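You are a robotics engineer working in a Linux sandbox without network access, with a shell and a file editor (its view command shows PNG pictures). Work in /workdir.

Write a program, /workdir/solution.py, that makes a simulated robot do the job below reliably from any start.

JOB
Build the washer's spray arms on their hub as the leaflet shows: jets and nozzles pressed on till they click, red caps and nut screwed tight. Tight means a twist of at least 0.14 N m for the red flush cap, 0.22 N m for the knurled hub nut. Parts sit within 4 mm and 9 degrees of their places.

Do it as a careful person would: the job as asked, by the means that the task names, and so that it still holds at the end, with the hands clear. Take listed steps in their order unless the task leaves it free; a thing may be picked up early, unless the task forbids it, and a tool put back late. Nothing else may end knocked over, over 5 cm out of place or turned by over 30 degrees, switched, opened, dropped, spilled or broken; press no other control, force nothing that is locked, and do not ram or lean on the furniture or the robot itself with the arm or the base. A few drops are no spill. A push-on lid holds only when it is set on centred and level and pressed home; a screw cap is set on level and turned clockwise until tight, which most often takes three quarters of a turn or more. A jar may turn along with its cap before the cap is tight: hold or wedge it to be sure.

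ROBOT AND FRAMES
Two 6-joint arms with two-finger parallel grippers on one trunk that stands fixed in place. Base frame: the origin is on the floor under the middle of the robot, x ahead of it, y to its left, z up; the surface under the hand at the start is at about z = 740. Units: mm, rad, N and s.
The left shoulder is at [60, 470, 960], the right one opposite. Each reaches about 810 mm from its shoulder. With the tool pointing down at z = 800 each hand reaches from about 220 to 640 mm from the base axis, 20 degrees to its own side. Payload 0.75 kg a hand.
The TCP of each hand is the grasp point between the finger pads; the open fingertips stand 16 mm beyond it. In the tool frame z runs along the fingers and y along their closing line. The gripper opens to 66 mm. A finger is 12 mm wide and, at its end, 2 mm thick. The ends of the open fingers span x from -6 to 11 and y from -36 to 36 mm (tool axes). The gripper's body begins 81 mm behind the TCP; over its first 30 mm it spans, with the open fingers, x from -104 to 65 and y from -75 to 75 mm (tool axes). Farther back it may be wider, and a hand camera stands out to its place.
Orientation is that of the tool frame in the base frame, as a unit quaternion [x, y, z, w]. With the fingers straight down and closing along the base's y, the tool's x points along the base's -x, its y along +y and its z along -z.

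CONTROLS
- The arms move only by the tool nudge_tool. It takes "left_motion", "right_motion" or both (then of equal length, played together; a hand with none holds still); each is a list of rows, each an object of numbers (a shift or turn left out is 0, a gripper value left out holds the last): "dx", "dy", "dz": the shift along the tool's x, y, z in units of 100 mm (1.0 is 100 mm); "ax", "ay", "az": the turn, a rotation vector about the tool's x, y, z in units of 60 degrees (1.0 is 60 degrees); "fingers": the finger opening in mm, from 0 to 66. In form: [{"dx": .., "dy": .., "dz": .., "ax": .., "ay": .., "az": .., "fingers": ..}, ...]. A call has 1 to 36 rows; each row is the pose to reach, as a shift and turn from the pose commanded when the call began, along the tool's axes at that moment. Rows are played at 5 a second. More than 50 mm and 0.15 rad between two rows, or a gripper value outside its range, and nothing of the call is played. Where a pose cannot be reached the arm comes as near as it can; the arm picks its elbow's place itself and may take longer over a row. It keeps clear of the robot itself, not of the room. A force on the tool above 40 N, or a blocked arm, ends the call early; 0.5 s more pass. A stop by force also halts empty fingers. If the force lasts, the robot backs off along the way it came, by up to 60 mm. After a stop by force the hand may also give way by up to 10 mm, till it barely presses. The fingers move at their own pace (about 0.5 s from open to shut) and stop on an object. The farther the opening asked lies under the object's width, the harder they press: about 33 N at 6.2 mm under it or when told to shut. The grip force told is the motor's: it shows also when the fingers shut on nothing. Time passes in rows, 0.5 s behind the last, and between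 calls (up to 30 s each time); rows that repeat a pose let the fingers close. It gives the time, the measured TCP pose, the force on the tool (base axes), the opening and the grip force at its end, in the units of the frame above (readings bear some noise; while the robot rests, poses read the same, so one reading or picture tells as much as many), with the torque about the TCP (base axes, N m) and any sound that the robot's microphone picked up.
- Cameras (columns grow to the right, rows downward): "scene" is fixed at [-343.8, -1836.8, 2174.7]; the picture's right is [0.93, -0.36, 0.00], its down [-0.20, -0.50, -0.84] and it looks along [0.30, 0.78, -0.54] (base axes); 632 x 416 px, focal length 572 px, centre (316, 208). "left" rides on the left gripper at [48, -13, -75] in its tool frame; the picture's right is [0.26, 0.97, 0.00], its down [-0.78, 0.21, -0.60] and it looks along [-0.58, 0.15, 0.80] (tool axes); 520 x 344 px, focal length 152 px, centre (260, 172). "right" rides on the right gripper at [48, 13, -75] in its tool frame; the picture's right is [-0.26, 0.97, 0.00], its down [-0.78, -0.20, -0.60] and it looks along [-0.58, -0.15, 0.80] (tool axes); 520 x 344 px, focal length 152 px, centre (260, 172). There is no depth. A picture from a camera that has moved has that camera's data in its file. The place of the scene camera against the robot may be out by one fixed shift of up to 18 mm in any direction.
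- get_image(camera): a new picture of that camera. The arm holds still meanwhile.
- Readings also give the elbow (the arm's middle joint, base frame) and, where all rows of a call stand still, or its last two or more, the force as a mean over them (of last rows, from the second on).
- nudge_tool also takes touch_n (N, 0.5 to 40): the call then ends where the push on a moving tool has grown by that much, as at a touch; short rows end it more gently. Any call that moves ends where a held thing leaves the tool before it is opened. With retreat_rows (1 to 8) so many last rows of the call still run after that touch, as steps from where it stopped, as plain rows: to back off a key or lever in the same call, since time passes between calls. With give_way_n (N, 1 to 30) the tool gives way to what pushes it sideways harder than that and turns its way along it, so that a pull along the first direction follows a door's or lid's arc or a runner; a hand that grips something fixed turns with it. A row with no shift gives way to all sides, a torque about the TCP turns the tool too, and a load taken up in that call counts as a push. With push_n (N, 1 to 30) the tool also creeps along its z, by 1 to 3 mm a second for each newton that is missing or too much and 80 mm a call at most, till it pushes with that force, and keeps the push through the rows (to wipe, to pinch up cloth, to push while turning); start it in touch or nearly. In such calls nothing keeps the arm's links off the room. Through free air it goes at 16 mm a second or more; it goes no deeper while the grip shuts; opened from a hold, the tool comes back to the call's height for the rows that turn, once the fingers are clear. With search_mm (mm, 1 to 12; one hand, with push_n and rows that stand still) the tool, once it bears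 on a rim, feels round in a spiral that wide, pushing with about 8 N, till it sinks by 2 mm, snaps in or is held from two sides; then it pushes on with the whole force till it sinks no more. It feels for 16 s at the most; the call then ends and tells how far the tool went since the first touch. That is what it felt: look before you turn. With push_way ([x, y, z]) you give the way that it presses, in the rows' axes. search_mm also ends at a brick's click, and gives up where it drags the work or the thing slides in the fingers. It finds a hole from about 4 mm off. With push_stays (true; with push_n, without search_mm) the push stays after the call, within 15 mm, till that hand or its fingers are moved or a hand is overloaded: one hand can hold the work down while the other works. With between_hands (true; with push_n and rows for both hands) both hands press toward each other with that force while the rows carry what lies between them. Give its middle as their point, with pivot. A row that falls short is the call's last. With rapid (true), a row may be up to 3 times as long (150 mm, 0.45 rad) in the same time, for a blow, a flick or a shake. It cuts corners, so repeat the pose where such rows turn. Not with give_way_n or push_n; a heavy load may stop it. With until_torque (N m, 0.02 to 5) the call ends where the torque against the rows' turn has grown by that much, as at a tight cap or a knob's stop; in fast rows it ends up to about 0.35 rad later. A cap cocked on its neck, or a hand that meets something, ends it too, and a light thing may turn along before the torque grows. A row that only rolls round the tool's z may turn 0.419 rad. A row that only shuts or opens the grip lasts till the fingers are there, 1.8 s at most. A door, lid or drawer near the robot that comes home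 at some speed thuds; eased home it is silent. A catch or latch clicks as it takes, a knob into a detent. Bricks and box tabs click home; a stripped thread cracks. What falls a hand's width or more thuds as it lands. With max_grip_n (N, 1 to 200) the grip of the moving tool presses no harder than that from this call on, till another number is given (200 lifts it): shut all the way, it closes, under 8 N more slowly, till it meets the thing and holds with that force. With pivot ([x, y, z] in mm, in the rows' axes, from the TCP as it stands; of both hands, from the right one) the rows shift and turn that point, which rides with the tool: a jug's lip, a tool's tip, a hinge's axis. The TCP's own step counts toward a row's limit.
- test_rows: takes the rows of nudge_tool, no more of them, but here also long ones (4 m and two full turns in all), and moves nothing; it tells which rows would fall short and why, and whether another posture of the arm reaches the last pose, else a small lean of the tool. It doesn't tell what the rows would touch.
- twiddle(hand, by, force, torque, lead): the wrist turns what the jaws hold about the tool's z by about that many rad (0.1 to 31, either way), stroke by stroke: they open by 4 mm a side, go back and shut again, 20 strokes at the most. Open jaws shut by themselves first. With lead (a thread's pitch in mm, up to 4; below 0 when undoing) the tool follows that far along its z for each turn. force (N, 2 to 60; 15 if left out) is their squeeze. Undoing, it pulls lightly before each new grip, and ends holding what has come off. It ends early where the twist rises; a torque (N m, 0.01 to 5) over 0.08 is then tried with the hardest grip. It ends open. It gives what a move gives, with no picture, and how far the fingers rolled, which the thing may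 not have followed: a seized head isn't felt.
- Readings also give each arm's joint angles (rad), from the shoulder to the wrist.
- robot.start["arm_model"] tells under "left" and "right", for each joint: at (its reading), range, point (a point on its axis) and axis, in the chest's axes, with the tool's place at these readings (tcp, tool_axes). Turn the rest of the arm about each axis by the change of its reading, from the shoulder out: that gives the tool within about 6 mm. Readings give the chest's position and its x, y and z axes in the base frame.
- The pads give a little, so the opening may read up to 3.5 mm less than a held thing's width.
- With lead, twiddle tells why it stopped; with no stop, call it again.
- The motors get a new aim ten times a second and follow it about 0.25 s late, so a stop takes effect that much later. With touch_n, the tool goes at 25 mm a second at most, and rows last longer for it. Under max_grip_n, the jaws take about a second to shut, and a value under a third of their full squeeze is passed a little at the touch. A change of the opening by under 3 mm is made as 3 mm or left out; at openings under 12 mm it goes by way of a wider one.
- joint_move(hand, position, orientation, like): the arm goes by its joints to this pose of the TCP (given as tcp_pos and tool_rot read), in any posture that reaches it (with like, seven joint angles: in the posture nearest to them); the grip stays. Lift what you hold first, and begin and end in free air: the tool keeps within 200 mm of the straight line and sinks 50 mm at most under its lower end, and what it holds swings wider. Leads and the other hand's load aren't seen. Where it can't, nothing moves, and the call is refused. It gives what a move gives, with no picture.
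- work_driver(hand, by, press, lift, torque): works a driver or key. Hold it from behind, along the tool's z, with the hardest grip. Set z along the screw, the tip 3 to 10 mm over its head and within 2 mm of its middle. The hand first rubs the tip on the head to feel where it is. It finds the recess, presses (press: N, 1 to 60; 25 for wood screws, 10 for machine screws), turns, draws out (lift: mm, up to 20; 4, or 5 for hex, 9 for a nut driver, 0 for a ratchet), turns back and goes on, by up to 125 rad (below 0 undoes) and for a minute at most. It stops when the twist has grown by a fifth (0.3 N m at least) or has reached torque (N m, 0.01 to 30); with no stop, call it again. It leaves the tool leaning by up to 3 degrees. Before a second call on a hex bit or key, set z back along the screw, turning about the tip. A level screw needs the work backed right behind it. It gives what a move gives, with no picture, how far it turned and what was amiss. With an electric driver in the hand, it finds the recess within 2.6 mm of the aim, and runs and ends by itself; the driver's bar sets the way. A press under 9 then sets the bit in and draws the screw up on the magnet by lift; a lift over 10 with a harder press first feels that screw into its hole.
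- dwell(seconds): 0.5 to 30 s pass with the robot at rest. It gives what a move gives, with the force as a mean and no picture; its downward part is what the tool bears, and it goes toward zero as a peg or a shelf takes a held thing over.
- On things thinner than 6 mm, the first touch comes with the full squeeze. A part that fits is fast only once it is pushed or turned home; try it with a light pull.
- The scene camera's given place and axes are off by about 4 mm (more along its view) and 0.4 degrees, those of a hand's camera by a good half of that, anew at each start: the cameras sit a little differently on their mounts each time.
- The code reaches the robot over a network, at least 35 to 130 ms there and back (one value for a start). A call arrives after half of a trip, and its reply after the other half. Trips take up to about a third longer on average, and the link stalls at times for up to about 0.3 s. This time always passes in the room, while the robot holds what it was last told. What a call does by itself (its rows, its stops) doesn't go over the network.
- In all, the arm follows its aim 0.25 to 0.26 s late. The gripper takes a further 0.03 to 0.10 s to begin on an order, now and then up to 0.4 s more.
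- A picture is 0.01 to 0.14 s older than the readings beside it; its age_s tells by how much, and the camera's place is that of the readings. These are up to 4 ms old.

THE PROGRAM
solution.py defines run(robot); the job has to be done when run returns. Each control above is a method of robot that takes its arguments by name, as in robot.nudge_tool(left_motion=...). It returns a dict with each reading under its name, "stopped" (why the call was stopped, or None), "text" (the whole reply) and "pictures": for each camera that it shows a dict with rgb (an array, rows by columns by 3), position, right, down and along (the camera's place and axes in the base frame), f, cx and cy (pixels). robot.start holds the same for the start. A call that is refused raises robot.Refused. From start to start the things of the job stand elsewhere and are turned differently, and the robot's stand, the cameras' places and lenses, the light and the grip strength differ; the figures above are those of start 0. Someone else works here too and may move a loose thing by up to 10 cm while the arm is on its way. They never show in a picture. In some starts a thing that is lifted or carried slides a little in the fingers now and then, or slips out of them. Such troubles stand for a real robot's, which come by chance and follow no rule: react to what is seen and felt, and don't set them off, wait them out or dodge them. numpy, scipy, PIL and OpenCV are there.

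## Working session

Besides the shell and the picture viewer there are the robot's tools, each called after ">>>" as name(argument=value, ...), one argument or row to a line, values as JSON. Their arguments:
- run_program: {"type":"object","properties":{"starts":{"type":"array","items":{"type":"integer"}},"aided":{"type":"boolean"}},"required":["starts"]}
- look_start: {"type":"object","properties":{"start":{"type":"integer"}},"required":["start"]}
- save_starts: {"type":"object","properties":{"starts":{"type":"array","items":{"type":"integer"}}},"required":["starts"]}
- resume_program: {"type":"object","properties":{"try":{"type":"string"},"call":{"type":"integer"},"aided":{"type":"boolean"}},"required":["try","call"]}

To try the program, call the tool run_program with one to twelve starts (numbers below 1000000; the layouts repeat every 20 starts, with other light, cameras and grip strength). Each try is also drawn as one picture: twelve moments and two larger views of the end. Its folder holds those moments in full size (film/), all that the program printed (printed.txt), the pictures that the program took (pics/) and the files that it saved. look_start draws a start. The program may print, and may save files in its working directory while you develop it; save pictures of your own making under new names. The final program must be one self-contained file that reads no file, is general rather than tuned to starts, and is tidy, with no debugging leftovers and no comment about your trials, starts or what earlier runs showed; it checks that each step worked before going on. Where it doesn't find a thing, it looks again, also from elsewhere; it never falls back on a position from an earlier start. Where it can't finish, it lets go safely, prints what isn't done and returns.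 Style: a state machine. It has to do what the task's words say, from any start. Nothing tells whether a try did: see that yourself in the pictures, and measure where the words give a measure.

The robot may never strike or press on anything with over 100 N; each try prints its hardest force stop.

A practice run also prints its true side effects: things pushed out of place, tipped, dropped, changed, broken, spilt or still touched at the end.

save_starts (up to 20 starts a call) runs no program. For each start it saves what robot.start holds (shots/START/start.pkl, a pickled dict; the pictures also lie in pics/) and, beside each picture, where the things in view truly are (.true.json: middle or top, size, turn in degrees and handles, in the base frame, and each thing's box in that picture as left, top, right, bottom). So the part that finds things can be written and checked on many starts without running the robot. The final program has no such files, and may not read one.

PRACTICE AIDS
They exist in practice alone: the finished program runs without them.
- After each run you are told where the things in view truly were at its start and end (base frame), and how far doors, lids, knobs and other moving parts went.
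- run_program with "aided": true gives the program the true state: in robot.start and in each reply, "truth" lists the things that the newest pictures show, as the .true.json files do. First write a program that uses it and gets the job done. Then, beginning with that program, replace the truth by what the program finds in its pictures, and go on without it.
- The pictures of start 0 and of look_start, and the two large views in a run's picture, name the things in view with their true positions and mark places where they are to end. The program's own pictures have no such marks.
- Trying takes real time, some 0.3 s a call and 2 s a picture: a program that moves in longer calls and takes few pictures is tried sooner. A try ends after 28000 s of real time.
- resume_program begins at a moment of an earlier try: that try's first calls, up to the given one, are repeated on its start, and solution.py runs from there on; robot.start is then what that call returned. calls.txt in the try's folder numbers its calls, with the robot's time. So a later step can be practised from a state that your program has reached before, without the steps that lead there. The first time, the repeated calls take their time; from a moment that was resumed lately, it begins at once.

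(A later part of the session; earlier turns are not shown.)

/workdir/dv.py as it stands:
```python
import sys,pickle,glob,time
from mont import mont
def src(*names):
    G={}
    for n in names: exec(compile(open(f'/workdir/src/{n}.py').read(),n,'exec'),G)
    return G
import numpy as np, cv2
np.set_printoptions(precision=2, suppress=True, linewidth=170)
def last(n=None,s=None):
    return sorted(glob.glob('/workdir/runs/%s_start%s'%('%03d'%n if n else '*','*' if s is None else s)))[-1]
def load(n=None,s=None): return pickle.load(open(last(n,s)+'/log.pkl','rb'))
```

```bash
cd /workdir && python3 tr.py 27 5 164 173 -d | cut -c1-140; python3 sj.py 27 5 165 183; python3 tr.py 27 0 251 345 -d | cut -c1-140 | awk 'NR<50 || NR>62'
```

```text
   165 drive r at [372.5 80.2 836.1] miss [0.1 2.4 2.2] [0.3 -0.4 0.0] F [-6 -12 0] T [0.09 -0.01 0.08] op 35.0  
   167 drive r at [373.4 77.9 793.1] miss [1.2 1.1 0.1] [-0.1 0.1 0.1] F [-1 -2 2] T [-0.06 0.03 -0.06] op 35.0  
   169 drive r at [373.2 77.4 769.8] miss [1.1 0.8 3.6] [0.5 -0.1 -0.2] F [1 1 2] T [-0.10 0.09 0.02] op 35.0  
   170 drive r at [373.9 77.7 763.9] miss [1.7 1.0 2.7] [0.4 -0.2 -0.2] F [-7 -11 2] T [0.06 0.03 0.08] op 35.0  
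   171 drive r at [373.3 78.5 764.1] miss [1.2 1.8 2.8] [0.6 -0.5 -0.0] F [0 -0 2] T [-0.11 -0.02 0.08] op 35.0  
   172 drive r at [372.5 78.4 763.4] miss [0.3 1.7 2.1] [0.5 -0.5 0.1] F [-2 -3 1] T [-0.11 0.00 0.10] op 35.0  
   173 drive r at [371.3 76.5 758.5] miss [-0.9 -0.2 -2.8] [-0.3 0.3 -0.2] F [-6 -11 3] T [0.00 -0.07 0.05] op 35.0  
165 r 2 dc [0 0 0 0 0 0] dq [ 0.1  3.1 -5.8 -1.3  2.6  0.3] e [ 1.3  9.9  1.9  0.1 -5.   4.8]
167 r 7 dc [ -11   37   79    6 -100  -15] dq [ -4.8  49.2  45.7   5.1 -84.3  -6.8] e [ -5.1  -2.5  34.6   1.2 -21.1  -3.2]
169 r 6 dc [  0  33  16   0 -55  13] dq [ -0.5  18.1  44.6   0.7 -73.8   4.8] e [-4.8 12.6  6.3  0.5 -2.2  5.2]
170 r 3 dc [  0  14 -18   0  -6   0] dq [ -0.4  15.4 -11.1  -1.2  -2.9   0. ] e [-4.5 11.  -0.4  1.7 -5.5  5.2]
171 r 6 dc [0 1 0 0 0 0] dq [  2.3  -5.4  11.4  -3.3 -12.4   0.4] e [ -6.8  17.4 -11.8   5.    6.9   4.8]
172 r 6 dc [ 0  4 -3  1  4 -1] dq [ 1.5 -0.1  2.3 -1.3 -0.6 -0.6] e [ -8.6  21.8 -17.5   7.4  11.7   4.8]
173 r 6 dc [-1  4  0  2  4  0] dq [ -1.3  17.8 -22.    4.9  23.7   2.9] e [-8.6  8.3  4.5  4.  -8.   1.6]
174 r 5 dc [0 0 0 0 0 0] dq [-3.6  1.6 -3.4  5.2  0.8  0.1] e [-5.   6.8  7.9 -1.2 -8.9  1.5]
175 r 1 dc [ 2 -4 -5  2 10 -3] dq [ -0.4   2.1 -14.8   0.7  14.8  -0.2] e [ -2.5   0.4  18.2  -0.3 -14.   -1.4]
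176 r 3 dc [  0 -35   6   0  28   0] dq [  0.3 -16.8  15.8  -1.2  10.6  -0.7] e [ -2.7 -18.3   8.3   0.9   2.9  -0.6]
177 r 18 dc [-317 -462  591   -9 -118   -9] dq [-315.9 -496.2  597.5   -6.5 -122.4  -12.8] e [-3.5 12.3  1.3 -1.6  7.3  3.1]
179 r 5 dc [ 14  31  44  -4 -76  16] dq [  3.   32.9  38.1   1.1 -70.7   4.3] e [ 7.4 10.9  6.9 -6.5  2.  14.8]
181 r 4 dc [  2  16   4   0 -15   4] dq [  4.2  17.3   3.1  -2.3 -11.8  14. ] e [ 5.6  9.9  7.4 -3.9 -1.2  4.4]
182 r 8 dc [  0  21  10   0 -33 -15] dq [  0.7  15.9  12.4  -0.2 -36.2  -8.5] e [ 4.9 15.3  5.1 -3.9  1.8 -2.3]
183 r 3 dc [-17 -12  38  46 -46 -26] dq [-10.4  -9.   29.5  29.9 -44.5 -14.6] e [ -1.8  12.2  13.8  11.6   0.6 -13.9]
   251 drive l at [607.3 431.9 772.6] miss [-1.6 -0.4 -1.8] [-0.1 0.5 -0.0] F [1 -1 -5] T [0.04 -0.05 0.02] op 26.7  
251 441s >line_up  l seat 6
   252 drive l at [474.2 252.6 857.4] miss [1.2 -0.2 3.4] [-0.3 -0.4 -0.0] F [8 -4 -1] T [0.09 0.07 -0.07] op 26.7  
   254 drive l at [468.8 253.7 824.8] miss [0.7 0.9 -0.7] [-0.0 0.0 0.2] F [1 -0 2] T [0.03 0.11 -0.01] op 26.7  
255 446s >start_thread  l seat 6
   256 drive l at [468.6 253.7 814.6] miss [0.4 0.9 -0.7] [0.0 0.2 0.2] F [2 0 3] T [0.00 0.10 -0.01] op 26.7  
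   257 drive l at [469.9 253.5 805.7] miss [1.7 0.7 1.4] [0.0 0.1 0.2] F [2 0 3] T [0.01 0.07 -0.03] op 26.7  
   258 drive l at [470.2 255.0 802.0] miss [0.3 1.5 -2.7] [0.2 0.2 0.3] F [-1 1 6] T [-0.26 0.01 0.00] op 26.8 push 6 
   259 drive l at [471.4 255.4 800.9] miss [1.5 1.8 -0.2] [0.1 -0.1 0.4] F [8 -3 1] T [-0.08 0.03 0.13] op 26.7 push 6 
   260 drive l at [471.3 255.3 801.2] miss [-0.1 -0.1 0.3] [-0.1 0.0 -0.1] F [-3 1 -1] T [0.14 -0.18 0.05] op 26.7  
   262 drive l at [471.4 255.3 828.9] miss [-0.0 -0.0 0.0] [-0.2 -0.2 -0.3] F [1 -1 -4] T [0.00 -0.07 0.03] op 42.7  
262 457s >tighten  l seat 6
   263 drive l at [472.4 255.4 872.5] miss [1.7 -0.3 0.4] [-0.1 -0.2 0.1] F [2 -0 -3] T [0.03 0.03 -0.07] op 42.7  
   265 drive l at [474.6 254.2 823.6] miss [0.7 0.2 0.2] [-0.1 -0.2 0.3] F [1 -0 2] T [0.02 0.07 0.02] op 42.7  
   267 drive l at [471.9 253.5 798.5] miss [0.3 2.2 -4.3] [0.4 0.5 0.4] F [-6 5 3] T [-0.24 -0.30 0.05] op 26.8 push 5 
   268 drive l at [472.1 254.5 797.7] miss [0.5 3.0 0.3] [0.1 0.3 0.2] F [-1 1 0] T [0.05 -0.13 0.06] op 26.7 push 5 
   269 drive l at [472.5 255.5 797.5] miss [0.7 4.1 0.7] [0.1 0.2 0.9] F [2 1 2] T [-0.22 -0.04 0.11] op 26.7 push 5 
   270 drive l at [472.8 256.7 795.6] miss [1.1 5.2 -0.9] [0.3 0.3 0.8] F [-2 3 9] T [-0.09 -0.04 0.13] op 26.7 push 5 
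   271 drive l at [473.9 257.0 795.9] miss [2.1 5.4 1.3] [0.2 -0.0 0.5] F [6 -1 3] T [0.09 0.04 0.07] op 26.7 push 5 
   272 drive l at [474.5 257.1 795.8] miss [2.8 5.6 0.9] [0.3 0.1 0.6] F [6 0 3] T [0.15 0.02 0.07] op 26.7 push 5 
   273 drive l at [472.6 255.6 795.3] miss [-1.8 -1.5 -0.5] [0.1 0.2 -0.2] F [-3 1 -1] T [-0.08 -0.01 -0.03] op 42.7  
   275 drive l at [473.3 251.8 804.6] miss [1.6 0.6 1.2] [-0.1 0.2 -0.0] F [7 -4 -3] T [0.01 0.02 -0.11] op 42.7  
   277 drive l at [470.5 253.2 803.2] miss [-1.3 1.9 -0.3] [0.1 0.1 -0.0] F [-3 2 -0] T [0.11 -0.01 0.08] op 26.6 push 5 
   278 drive l at [472.8 254.7 798.7] miss [1.1 3.3 -3.5] [0.4 0.1 0.1] F [-1 2 3] T [-0.09 0.01 0.05] op 26.6 push 5 
   279 drive l at [470.6 255.3 797.7] miss [-1.1 3.8 -0.0] [0.1 0.3 0.4] F [5 -1 0] T [-0.01 -0.16 0.07] op 26.5 push 5 
   280 drive l at [473.5 256.0 796.2] miss [1.8 4.5 -0.5] [0.2 0.3 0.9] F [-5 5 7] T [-0.18 0.01 0.11] op 26.4 push 5 
   281 drive l at [472.7 255.9 796.3] miss [1.0 4.4 1.1] [0.2 0.1 0.4] F [7 -1 3] T [0.04 0.05 0.06] op 26.4 push 5 
   282 drive l at [472.4 256.1 796.2] miss [0.6 4.6 0.9] [0.2 -0.0 0.2] F [5 -1 2] T [0.07 -0.24 0.05] op 26.3 push 5 
   283 drive l at [471.3 256.0 796.3] miss [-1.0 -0.1 0.1] [0.1 0.2 -0.2] F [2 0 -1] T [-0.02 0.08 -0.04] op 42.3  
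   285 drive l at [470.8 252.1 803.2] miss [-0.9 0.8 0.3] [0.2 0.2 0.3] F [7 -4 -2] T [-0.07 0.02 0.00] op 42.3  
   287 drive l at [470.7 253.2 797.6] miss [-0.9 1.8 -4.6] [0.3 0.4 0.8] F [-6 4 3] T [-0.29 -0.10 0.13] op 26.1 push 5 
   288 drive l at [471.2 254.2 796.5] miss [-0.5 2.7 -0.2] [0.1 0.2 0.3] F [-1 1 1] T [0.23 0.02 0.11] op 26.1 push 5 
   289 drive l at [472.5 255.6 795.3] miss [0.8 4.2 -0.2] [0.2 0.2 0.8] F [-5 5 9] T [-0.20 0.10 0.15] op 26.1 push 5 
   290 drive l at [472.7 257.2 793.6] miss [1.1 5.7 -0.7] [0.4 0.3 0.1] F [0 3 12] T [0.03 -0.05 0.05] op 26.1 push 5 
   291 drive l at [473.3 257.3 794.3] miss [1.5 5.9 1.7] [0.1 -0.1 0.3] F [6 -0 4] T [0.22 0.07 0.08] op 26.1 push 5 
   292 drive l at [473.8 257.6 794.5] miss [2.0 6.1 1.2] [0.2 -0.1 0.7] F [7 -1 3] T [0.08 0.07 0.11] op 26.1 push 5 
   293 drive l at [471.9 255.4 794.3] miss [-1.9 -2.2 -0.2] [0.1 0.0 -0.4] F [-2 1 -1] T [-0.03 -0.02 0.00] op 43.1  
   295 drive l at [471.2 251.0 802.6] miss [-0.5 -0.2 -0.3] [0.0 0.2 -0.2] F [6 -4 -2] T [0.06 0.03 -0.11] op 43.1  
   297 drive l at [469.7 252.8 800.0] miss [-2.0 1.4 -1.4] [0.1 0.3 -0.0] F [-1 -0 0] T [0.31 0.02 0.05] op 26.0 push 5 
   298 drive l at [471.6 254.3 796.1] miss [-0.0 2.8 -2.9] [0.2 0.4 0.7] F [-4 3 4] T [-0.26 0.17 0.11] op 26.1 push 5 
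   299 drive l at [470.9 255.4 794.7] miss [-0.8 3.8 -0.4] [0.4 0.3 0.2] F [5 -1 1] T [0.28 -0.09 0.07] op 26.0 push 5 
   300 drive l at [471.5 256.3 794.3] miss [-0.2 4.8 0.6] [0.4 0.2 0.4] F [4 -1 2] T [0.22 -0.09 0.06] op 26.1 push 5 
   301 drive l at [473.8 257.2 792.8] miss [2.1 5.6 -0.6] [0.4 0.2 0.3] F [2 2 11] T [0.07 0.00 0.08] op 26.0 push 5 
   302 drive l at [473.7 257.0 793.6] miss [1.9 5.5 1.8] [0.4 -0.1 0.3] F [6 0 4] T [0.15 0.10 0.06] op 26.0 push 5 
   303 drive l at [471.9 255.3 793.4] miss [-1.7 -1.7 -0.2] [-0.0 0.2 -0.3] F [1 -0 0] T [-0.01 0.06 -0.03] op 43.0  
   305 drive l at [471.2 252.4 802.9] miss [-0.5 1.1 0.0] [0.2 0.3 0.2] F [8 -4 -3] T [0.00 0.07 -0.06] op 43.0  
   307 drive l at [470.2 253.1 801.7] miss [-1.5 1.7 -0.1] [0.1 0.3 -0.1] F [-2 1 -0] T [0.24 -0.09 0.05] op 26.1 push 5 
   308 drive l at [472.4 254.4 797.4] miss [0.8 3.1 -3.4] [0.1 0.4 0.6] F [-2 2 4] T [-0.25 0.10 0.10] op 26.1 push 5 
   309 drive l at [470.7 255.6 795.6] miss [-1.0 4.0 -0.8] [0.4 0.3 0.2] F [6 -1 1] T [0.18 -0.07 0.05] op 26.0 push 5 
   327 drive l at [471.2 253.9 797.7] miss [-0.4 2.5 -4.3] [0.1 0.4 0.4] F [-6 4 3] T [-0.33 -0.09 0.11] op 26.2 push 5 
   328 drive l at [471.4 254.2 796.3] miss [-0.3 2.7 -0.4] [0.1 0.2 0.1] F [0 0 0] T [0.30 0.00 0.05] op 26.2 push 5 
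   329 drive l at [472.7 255.2 795.3] miss [1.0 3.7 -0.1] [0.2 0.3 0.6] F [-6 5 8] T [-0.18 0.01 0.08] op 26.2 push 5 
   330 drive l at [473.0 256.1 794.0] miss [1.3 4.6 -0.3] [0.3 0.3 0.9] F [3 0 11] T [-0.09 0.16 0.10] op 26.2 push 5 
   331 drive l at [473.1 256.1 794.7] miss [1.3 4.7 1.7] [0.2 -0.1 0.3] F [5 -1 3] T [0.19 -0.08 0.07] op 26.2 push 5 
   332 drive l at [473.8 256.3 795.0] miss [2.1 4.9 1.3] [-0.0 -0.0 1.4] F [6 -1 2] T [-0.01 -0.04 0.35] op 26.2 push 5 
   333 drive l at [471.7 254.4 794.2] miss [-2.1 -1.9 -0.8] [0.2 0.0 -0.6] F [-0 0 -2] T [-0.05 -0.04 -0.03] op 43.2  
   335 drive l at [470.5 251.5 803.5] miss [-1.1 0.3 0.5] [-0.0 0.4 -0.3] F [6 -4 -3] T [0.08 0.03 -0.09] op 43.2  
   337 drive l at [472.1 253.0 797.9] miss [0.5 1.8 -4.4] [-0.0 0.5 0.9] F [-3 1 2] T [-0.06 0.03 0.23] op 26.5 push 5 
   338 drive l at [472.2 253.1 797.9] miss [0.1 0.1 0.0] [0.0 0.0 -0.3] F [0 -0 -1] T [-0.04 -0.03 -0.03] op 42.5  
   340 drive l at [470.9 252.7 802.8] miss [-0.8 1.5 -0.1] [0.0 0.2 -0.2] F [7 -3 -1] T [0.03 -0.03 -0.11] op 42.5  
   342 drive l at [471.5 253.1 797.5] miss [-0.1 1.8 -4.5] [-0.1 0.6 0.8] F [-3 1 2] T [-0.03 0.04 0.22] op 26.5 push 5 
   343 drive l at [471.9 254.1 796.8] miss [0.2 2.7 0.3] [-0.1 0.2 0.4] F [1 -0 2] T [0.20 0.17 0.19] op 26.1 push 5 
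   344 drive l at [471.4 259.3 795.5] miss [-0.2 7.7 -0.4] [0.5 0.8 0.8] F [-7 7 12] T [0.05 0.00 0.20] op 23.1 push 5 
   345 drive l at [469.5 271.5 794.6] miss [0.0 0.0 0.0] [0.0 0.0 0.0] F [-8 11 17] T [-0.03 -0.17 0.00] op 0.0 push 5 
345 623s !bear_down Setback('the left hand was stopped: stopped in row 7 (left hand): the held thing left the tool; the commanded pose is no
345 623s !tighten Setback('the left hand was stopped: stopped in row 7 (left hand): the held thing left the tool; the commanded pose is now 
345 623s >recover  l seat 6
345 623s >finish  l seat 6
```

```bash
cd /workdir; ls; ls src; wc -l src/*; cat mk.sh; cat src/g_job.py
```

```text
ba.py
ba2.py
cal1.py
cal2.py
dv.py
e1.py
e2.py
e3.py
e4.py
fake.py
fing.py
geo.py
kin.py
kp.py
lay.py
lib0.py
lib1.py
mk.sh
mont.py
old
orth.py
pics
runs
servo.py
shots
sj.py
sj2.py
solution.py
src
start0
sv2.py
t1.py
tb.py
tb2.py
tp.py
tplan.py
tr.py
tv.py
tv2.py
tv3.py
v
vis0.py
a_kin.py
b_hand.py
c_parts.py
d_view.py
e_survey.py
f_plan.py
g_job.py
t_noise.py
t_survey.py
x_rec.py
  124 src/a_kin.py
  196 src/b_hand.py
  147 src/c_parts.py
  267 src/d_view.py
  160 src/e_survey.py
  113 src/f_plan.py
  480 src/g_job.py
   13 src/t_noise.py
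   10 src/t_survey.py
   59 src/x_rec.py
 1569 total
#!/bin/sh
cd /workdir
cat src/a_kin.py src/b_hand.py src/c_parts.py src/d_view.py src/e_survey.py src/f_plan.py src/g_job.py > solution.py
[ "$1" = final ] || cat src/x_rec.py >> solution.py
python3 -c "import ast;ast.parse(open('solution.py').read())" && wc -l solution.py


# ---------------------------------------------------------------- the job

# Poses of the left hand (x, y, z, heading, tilt) that show its half of the bench, and swings and tilts that show the hub.
BENCH_POSES = ((330, 120, 960, -60, 0), (400, 60, 940, -30, 20), (380, -40, 930, -80, 30), (470, 160, 960, -70, 5),
               (560, 110, 930, -25, 35), (430, 180, 920, 5, 45), (570, 300, 950, -60, 10), (620, 450, 940, 10, 15),
               (450, 360, 960, 40, 0), (450, 560, 960, -10, -10), (310, 480, 960, 30, -5), (300, 280, 950, -20, -15))
HUB_POSES = ((0, 15), (-40, 35), (0, 50), (50, 35), (30, 10))
SEARCH_STEPS = [(0, 0)] + [(r * math.cos(a), r * math.sin(a)) for r, count in ((2.0, 6), (3.8, 10))
                           for a in np.arange(count) * 2 * math.pi / count]
ATTEMPTS = 6


class Seat:
    """A place in the assembly: on the hub, or along the arm that sits in the seat host."""

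    def __init__(self, kind, height, entry, host=None, offset=0.0, turn=0.0):
        self.kind, self.height, self.entry = kind, height, entry
        self.host, self.offset, self.turn = host, offset, turn
        self.part, self.done, self.failures = None, False, 0

    def on(self, carrier):
        return Thing(self.kind, carrier.at([self.offset, 0, self.height]), carrier.yaw + self.turn)


def leaflet():
    """The seats in the order in which the leaflet fills them."""
    wash, rinse = Seat(WASH_ARM, 39, SHAFT_TOP, turn=math.pi / 2), Seat(RINSE_ARM, 89, SHAFT_TOP)
    return [Seat(RING, 30, SHAFT_TOP), wash, *[Seat(JET, 24, 33, wash, x) for x in JET_PEGS],
            *[Seat(CAP, 24, 33, wash, x) for x in CAP_STUDS], Seat(SPACER, 63, SHAFT_TOP), rinse,
            *[Seat(NOZZLE, 16, 24, rinse, x) for x in NOZZLE_PEGS], Seat(RING, 105, SHAFT_TOP), Seat(NUT, 114, STUD_TOP)]


class Job:
    """The state machine. Each state is a method that returns the next state, or None at the end."""

    def __init__(self, robot):
        self.robot = robot
        self.hands = [Hand(robot, "left"), Hand(robot, "right")]
        self.cameras = {hand: Camera(hand) for hand in self.hands}
        self.hand = self.hands[0]
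        self.seats = leaflet()
        self.seat = self.seats[0]
        self.hub, self.loose = None, []
        self.part = self.move = self.hold = None

    def run(self):
        state = self.survey
        while state:
            try:
                state = state()
            except (Setback, self.robot.Refused) as trouble:
                print(f"{self.seat.kind.name}: {trouble}")
                state = self.recover

    # ------------------------------------------------------------ what is where

    def carrier(self, seat):
        return seat.host.part if seat.host else self.hub

    def straight_place(self, seat):
        return seat.on(seat.host.on(self.hub) if seat.host else self.hub)

    def mounted(self):
        return [seat.part for seat in self.seats if seat.part]

    def obstacles(self, without=None):
        """The blocks that a hand has to keep clear of: parts, hub, leaflet and the robot's own stand."""
        stand = [(0, 0, 1, 0, 185, 650, 0, 840)]
        if self.hub is None:
            return np.array(stand + [(600, 0, 1, 0, 400, 800, 0, TABLE + STUD_TOP)], float)
        x, y = self.hub.p[:2]
        card = [(x + 350 + back, y, 1, 0, 100, 270, 0, TABLE + top) for back, top in ((0, 60), (35, 130), (70, 200), (105, 280))]
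        things = [thing for thing in [self.hub] + self.loose + self.mounted() if thing is not without]
        return np.vstack([blocks_of(things), card, stand])

    # ------------------------------------------------------------ getting about

    def go(self, p, R, **options):
        """Takes the working hand to a pose, no higher over the bench than it has to."""
        points = hand_points(66)[::3]
        if self.hold:
            points = np.vstack([points, self.hold.kind.underside @ self.hold.R.T + self.hold.p])
        blocks = self.obstacles(self.part if self.hold else None)

        def shortfall(tcp, axes):
            level, upright = gaps(points @ axes.T + tcp, blocks)
            lowest = (points @ axes[2]).min() + tcp[2]
            return max(0.0, TABLE + 35 - lowest, (22 - upright - 3 * np.maximum(level - 35, 0)).max())

        self.hand.travel(self.hand.within_reach(p, R), R, shortfall, **options)

    def park(self):
        self.go(np.array([300.0, 520.0 * self.hand.side, 1000.0]), tool_axes(0, 0))

    def use(self, hand):
        if hand is not self.hand:
            self.park()
            self.hand = hand

    def shoot(self):
        return self.cameras[self.hand].shoot()

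    def carry(self, p, heading, **options):
        self.hand.line(*self.hold.tool_pose(p, heading), **options)

    def held_at(self):
        return self.hold.part_pose(*self.hand.pose())[0]

    def let_go(self):
        """Opens the fingers and draws them up past the part."""
        kind, self.hold = self.hold.kind, None
        self.hand.relax(rest=0)
        self.hand.set_fingers(kind.jaws)
        p, R = self.hand.goal
        self.hand.line(self.hand.within_reach(p + UP * (kind.height + 12), R), step=8)

    # ------------------------------------------------------------ states

    def look_from(self, hand, poses):
        self.use(hand)
        views = []
        for p, R in poses:
            self.go(p, R, fingers=66, rest=2)
            views.append(self.shoot())
        return views

    def pose_to_see(self, hand, p, swing, tilt, distance):
        """A pose from which the hand's camera has a place in plain view, short of the fingers."""
        heading = hand.azimuth(p) + rad(swing)
        R = tool_axes(heading, rad(tilt))
        tcp = p - distance * tool_axes(heading, rad(tilt + 8))[:, 2] - R @ self.cameras[hand].mount
        return np.r_[tcp[:2], max(tcp[2], TABLE + STUD_TOP + 45)], R

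    def survey(self):
        """Looks the bench over with both hands, calibrates them and lists the parts."""
        views = []
        for self.hand in self.hands:
            self.hand.anchor()
            self.park()
        for hand in self.hands[::-1]:
            own = self.look_from(hand, [(np.array([x, y * hand.side, z], float), tool_axes(rad(heading) * hand.side, rad(tilt)))
                                        for x, y, z, heading, tilt in BENCH_POSES])
            self.cameras[hand].learn_white(own)
            self.cameras[hand].learn_mount(own[:6])
            views += own
        middle = find_hub(views)[0].p
        for hand in self.hands:
            views += self.look_from(hand, [self.pose_to_see(hand, middle, swing * hand.side, tilt, 270) for swing, tilt in HUB_POSES])
        self.hub = calibrate(self.hands, views)
        for hand in self.hands:
            hand.goal = hand.pose()
        self.loose = take_stock(views, self.hub, [], [seat.kind for seat in self.seats])
        return self.choose

    def choose(self):
        """Picks the next seat, a part for it and a way to bring it there."""
        self.seat = seat = next((seat for seat in self.seats if not seat.done), None)
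        if seat is None:
            self.seat = self.seats[-1]
            return self.finish
        if seat.kind.long and self.clear_the_way():
            return self.fetch
        parts = [part for part in self.loose if part.kind is seat.kind]
        if not parts:
            raise Setback("none is in sight")
        lift = max(seat.entry + 20 - seat.height, 30)
        goal = Options(self.hands, seat.on(self.carrier(seat)), self.obstacles(), lift, rad(45) * (seat.kind in (CAP, NUT)))
        picks = {part: Options(self.hands, part, self.obstacles(part)) for part in parts}
        moves = {part: picks[part].move_to(goal) for part in parts}
        self.part = min(parts, key=lambda part: (moves[part].cost, picks[part].cost()))
        self.move = moves[self.part]
        if self.move.cost > 5 + goal.cost():
            self.move = cheapest([self.move, self.by_way_of_bench(picks[self.part], goal)])
        if self.move.cost == math.inf:
            raise Setback("no hand can bring it to its place")
        return self.fetch

    def free_places(self, part):
        """Places on the bench with room for a part, also once both arms are on the hub."""
        others = [thing for thing in [self.hub] + self.loose if thing is not part]
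        arms = [self.straight_place(seat) for seat in self.seats if seat.kind.long and seat.kind is not part.kind]
        places = []
        for x, y in itertools.product(np.arange(-185, 130, 35), np.arange(-400, 401, 40)):
            for yaw in np.arange(0, math.pi, rad(15)) if part.kind.long else [0.0]:
                place = Thing(part.kind, self.hub.at([x, y, 0]), yaw)
                rim = place.at(part.kind.underside) - self.hub.p
                if rim[:, 0].max() < 220 and abs(rim[:, 1]).max() < 500 and norm(place.p - part.p) > 30:
                    above = self.mounted() if part.kind.long else arms
                    place.match = min(room_around(place, others), room_around(place, above), 45)
                    if place.match > 14:
                        places.append(place)
        return places

    def by_way_of_bench(self, pick, goal=None):
        """A move that puts a part down where it is easy to take, for goal if one is given."""
        takers = [hand for (hand, _), (cost, _) in (goal or pick).ways.items() if cost < (goal or pick).cost() + 2]
        givers = [hand for (hand, _), (cost, _) in pick.ways.items() if cost < pick.cost() + 2]

        def unhandiness(place):
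            reach = [min(self.wrist_reach(hand, place) for hand in hands or self.hands) for hands in (givers, takers)]
            return max(*reach, 430) - 2 * place.match

        moves = []
        for place in sorted(self.free_places(pick.place), key=unhandiness)[:24 if pick.place.kind.long else 6]:
            there = Options(self.hands, place, self.obstacles(pick.place))
            move = pick.move_to(there)
            moves.append(move._replace(cost=move.cost + 4 + (there.move_to(goal).cost if goal else there.cost())))
        return cheapest(moves)

    @staticmethod
    def wrist_reach(hand, place):
        """How far from the shoulder the wrist is when the hand, somewhat tilted, takes a part."""
        away = (place.p - shoulder(hand.side))[:2]
        if not place.kind.long:
            return norm(away) - 110
        return min(norm(away + sign * 110 * place.R[:2, 0]) for sign in (1, -1))

    def clear_the_way(self):
        """Plans to move a loose part that would be out of reach once the next arm is on the hub."""
        arm = self.straight_place(self.seat)
        for part in self.loose:
            if part.kind is not arm.kind and room_around(part, [arm]) < 70:
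                blocks = np.vstack([self.obstacles(part), arm.blocks()])
                if room_around(part, [arm]) < 8 or Options(self.hands, part, blocks).cost() > 8:
                    self.part, self.move = part, self.by_way_of_bench(Options(self.hands, part, self.obstacles(part)))
                    if self.move.cost < math.inf:
                        return True
        return False

    def fetch(self):
        """Looks at the part from two heights, takes it and lifts it."""
        part, hold, hand = self.part, self.move.hold, self.move.hold.hand
        kind, planned = part.kind, Thing(part.kind, part.p, part.yaw)
        self.use(hand)

        def heading():
            turned = wrap(part.yaw - planned.yaw, math.pi) if kind.long else 0.0
            return self.move.pick_heading + turned

        views = []
        for height in (kind.height + 55, kind.height + 14):
            self.go(*hold.tool_pose(part.p + UP * height, heading()), fingers=kind.jaws, rest=2) if not views else \
                hand.line(*hold.tool_pose(part.p + UP * height, heading()), rest=2)
            views.append(self.shoot())
            if not sight(views, part):
                self.loose.remove(part)
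                return self.search
            if norm(part.p - planned.p) > 8 or abs(heading() - self.move.pick_heading) > 0.1:
                return self.choose
        hand.line(*hold.tool_pose(part.p + UP * 5, heading()), step=6)
        hand.line(*hold.tool_pose(part.p, heading()), step=3)
        hand.settle(1.6)
        hand.set_fingers(0, 5)
        if not kind.width - 4 < hand.opening < kind.width + 1.5:
            raise Setback(f"the fingers shut to {hand.opening:.0f} mm")
        tcp, R = hand.pose()
        hold.p = R.T @ (part.p - tcp) * [1, 0, 1]
        self.hold = hold
        hand.relax(rest=0)
        hand.line(hand.goal[0] + UP * 15, step=5, rest=0)
        return self.put_down if self.move.place.p[2] < TABLE + 5 else self.line_up

    def look_at_load(self):
        """Takes a picture, reads from it how the part sits in the fingers, and blanks the part out."""
        view, hold = self.shoot(), self.hold
        tcp, R = view.tool
        part = Thing(hold.kind, tcp)
        part.p, part.R = hold.part_pose(tcp, R)
        axes = block_diag(R, R)
        doubt = axes @ np.diag(np.array([1.2, 0.5, 2.0, 0.015, 0.05, 0.015]) ** 2) @ axes.T
        adjust([view], [part], (6, 4, 3, 2, 1.5), [doubt], [WOBBLE * 1e-4])
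        if part.match < 0.4:
            raise Setback("it does not sit in the fingers as it should")
        hold.p, hold.R = R.T @ (part.p - tcp), R.T @ part.R
        view.mask(part.at(hold.kind.hull))
        return view

    def put_down(self):
        place, heading = self.move.place, self.move.place_heading
        self.go(*self.hold.tool_pose(place.p + UP * 25, heading), rest=2)
        self.look_at_load()
        self.carry(place.p + UP * 5, heading, step=6)
        self.carry(place.p - UP * 1.5, heading, step=2, free=False)
        self.part.p, self.part.R = np.r_[self.held_at()[:2], TABLE], rot_z(heading)
        self.let_go()
        return self.choose

    def line_up(self):
        """Looks at the seat from two heights and centres the part over it."""
        seat, hand, heading = self.seat, self.hand, self.move.place_heading
        carrier = self.carrier(seat)
        local = Thing(carrier.kind, carrier.p, carrier.yaw)
        top = (seat.entry if seat.host else STUD_TOP) - seat.height
        aside = rot_z(heading) @ [0, 55 * hand.side, 0] if seat.kind.long else np.zeros(3)
        views = []
        for offset in (aside + UP * (top + (28 if seat.kind.long else 42)), UP * (top + 14)):
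            p, R = self.hold.tool_pose(seat.on(local).p + offset, heading)
            self.go(p, R, rest=2) if not views else hand.line(hand.within_reach(p, R), R, rest=2)
            views.append(self.look_at_load())
            local = measure_carrier(views, carrier, self.hub)
        if seat.host:
            carrier.R = local.R
        self.place = seat.on(local)
        return {JET: self.press, NOZZLE: self.press, CAP: self.start_thread, NUT: self.start_thread}.get(seat.kind, self.slide_on)

    def enter(self, depth):
        """Lowers the part over the top of its seat by depth, feeling round if it lands on the rim."""
        seat, heading = self.seat, self.move.place_heading
        mouth = self.place.p + UP * (seat.entry - seat.height)
        self.carry(mouth + UP * 4, heading, step=6)
        self.hand.settle(1.3)
        for step in SEARCH_STEPS:
            p, R = self.hold.tool_pose(mouth + [*step, -depth], heading)
            if any(step):
                self.hand.come_down(p, R, depth + 6, rest=2, free=False)
            else:
                self.hand.line(p, R, step=3, rest=2, free=False)
            if self.held_at()[2] < mouth[2] - 0.55 * depth:
                self.place.p[:2] = self.held_at()[:2]
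                return
        raise Setback("it does not go on")

    def slide_on(self):
        """Leads a ring, an arm or the spacer down the shaft."""
        heading, bottom = self.move.place_heading, self.place.p
        self.enter(12)
        for _ in range(12):
            z = self.held_at()[2]
            if z < bottom[2] + 2:
                break
            self.carry(np.r_[bottom[:2], max(z - 14, bottom[2] - 1.5)], heading, step=3.5, free=False)
            if self.held_at()[2] > z - 1.5:
                break
        self.let_go()
        self.install()
        seen = Thing(self.part.kind, self.part.p, self.part.yaw)
        adjust([self.shoot()], [seen], (5, 3, 2, 1.5), [spread(1, 3, 0.04 if seen.kind.long else 1e-5)])
        self.part.R = seen.R
        self.seat.done = True
        return self.choose

    def install(self):
        place = self.seat.on(self.carrier(self.seat))
        self.part.p, self.part.R, self.seat.part = place.p, place.R, self.part
        self.loose.remove(self.part)

    def bear_down(self, newtons, heading, lead=0.5, turn=0.0):
        """Pushes the held part onto its seat, following the arm as it tips, and turns it clockwise by turn."""
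        place, seat = self.place, self.seat
        lever = np.r_[(place.p - self.hub.p)[:2], 0]
        z = max(self.held_at()[2] - lead, place.p[2] - 4 - 0.13 * abs(seat.offset))
        tip = np.clip((place.p[2] + 1 - z) / (abs(seat.offset) - 10), 0, 0.11) if seat.host else 0.0
        tipped = from_rotvec(np.cross(UP, lever) / (norm(lever) + 1e-9) * tip)
        pivot = np.r_[self.hub.p[:2], place.p[2] - 8]
        p = np.r_[(pivot + tipped @ (place.p - pivot))[:2], z]
        turns = np.linspace(0, turn, math.ceil(turn / 0.1) + 1)[turn > 0:]
        for lean in (tipped, np.eye(3)):
            poses = [(p - R @ self.hold.p, R) for turned in turns for R in [lean @ self.hold.tool_pose(p, heading - turned)[1]]]
            if all(self.hand.angles(*pose, self.hand.q[3]) is not None for pose in poses):
                break
        self.hand.follow(poses, push=-tipped @ UP * newtons, rest=2, free=False, way=None if turn else [0, 1, 0, 0, 0, 0])

    def press(self):
        """Presses a jet or a nozzle on till it clicks."""
        hand, heading, place = self.hand, self.move.place_heading, self.place
        self.carry(place.p + UP * (self.seat.entry - self.seat.height + 4), heading, step=4)
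        hand.settle(1.2)
        hand.heard = ""
        self.carry(place.p - UP, heading, step=2, free=False)
        for newtons in (3, 3, 3, 7, 11, 15, 19, 23, 27):
            self.bear_down(newtons, heading, 2.0 if newtons == 3 else 0.5)
            if "snap" in hand.heard:
                break
        else:
            raise Setback("it did not click")
        self.straighten(heading)
        self.install()
        self.seat.done = True
        return self.choose

    def straighten(self, heading):
        """Leads an arm back, by the part held on it, to lie level and straight, and lets go."""
        self.carry(self.place.p, heading, step=3, free=False)
        straight = self.straight_place(self.seat).p
        across = self.seat.host.on(self.hub).R[:, 1]
        self.carry(self.place.p + across * (across @ (straight - self.place.p)), heading, step=3, free=False)
        self.seat.host.part.R = self.seat.host.on(self.hub).R
        self.let_go()

    def start_thread(self):
        """Sets a cap or the nut on its stud and gives it a first turn."""
        heading = self.move.place_heading
        self.enter(7)
        self.bear_down(6, heading, 1.0)
        self.bear_down(6, heading, 1.0, rad(45))
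        self.seated = self.held_at()[2]
        self.let_go()
        self.install()
        return self.tighten

    def plan_strokes(self):
        """The hold, first heading and sweep that turn the seated part best."""
        place, blocks = self.seat.on(self.carrier(self.seat)), self.obstacles(self.seat.part)
        plans = []
        for sweep in (rad(150), rad(100), rad(50)):
            for (hand, tilt), (cost, heading) in Options(self.hands, place, blocks, 20, sweep).ways.items():
                plans.append((cost + 6 / sweep + (hand is not self.hand), Hold(hand, place.kind, tilt), heading, sweep))
        cost, *plan = min(plans, key=lambda plan: plan[0])
        if cost == math.inf:
            raise Setback("no hand can turn it")
        return plan

    def tighten(self):
        """Turns a cap or the nut stroke by stroke till the fingers slip on it."""
        seat = self.seat
        hold, first, sweep = self.plan_strokes()
        hand, carrier = hold.hand, self.carrier(seat)
        self.use(hand)
        self.go(*hold.tool_pose(seat.part.p + UP * 50, first), fingers=seat.kind.jaws, rest=2)
        self.place = seat.on(measure_carrier([self.shoot()], carrier, self.hub))
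        piece, twists = rad(25), []
        proud = 7.0 if seat.kind is NUT else 1.0
        heading = first
        while len(twists) * piece < 2 * math.pi * (11 if seat.kind is NUT else 7):
            grip_at = self.place.p + UP * max(0.0, proud - len(twists) * piece / (2 * math.pi) * 1.25)
            if twists:
                hand.relax(rest=0, fingers=seat.kind.jaws)
                hand.set_fingers(seat.kind.jaws, 1)
                hand.follow([hold.tool_pose(grip_at, h) for h in np.linspace(heading, first, math.ceil((first - heading) / 0.12) + 1)])
            else:
                hand.line(*hold.tool_pose(grip_at, first), step=6)
            hand.settle(2.5, 1)
            hand.set_fingers(0, 2)
            if abs(hand.opening - seat.kind.width + 1) > 3:
                raise Setback(f"the fingers shut to {hand.opening:.0f} mm")
            self.hold, heading = hold, first
            for _ in range(round(sweep / piece)):
                self.bear_down(5, heading, 1.0, piece)
                heading -= piece
                twists.append(hand.torque[2])
                if twists[-1] > 0.22:
                    break
            self.hold = None
            self.twists = twists
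            if len(twists) > 8 and np.mean(twists[-5:]) > 0.24 and min(twists[-5:]) > 0.15:
                self.hold = hold
                self.straighten(heading) if seat.host else self.let_go()
                seat.done = True
                return self.choose
        raise Setback("it does not get tight")

    def search(self):
        """Looks for a part that is not where it was."""
        near = self.part.p
        views = []
        for swing in (0, 50, -50):
            R = tool_axes(self.hand.azimuth(near) + rad(swing), rad(10))
            self.go(np.r_[near[:2], TABLE + 190] - 60 * rot_z(yaw_tilt(R)[0])[:, 0], R, fingers=66, rest=2)
            views.append(self.shoot())
        found = take_stock(views, self.hub, self.loose + self.mounted(), [self.part.kind])
        if not found:
            raise Setback("it was not found again")
        self.loose += found
        return self.choose

    def recover(self):
        return self.finish

    def finish(self):
        if self.hold:
            self.let_go()
        self.park()
        missing = [seat.kind.name for seat in self.seats if not seat.done]
        print("Not done: " + ", ".join(missing) if missing else "The spray arms are built.")


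def run(robot):
    Job(robot).run()
```

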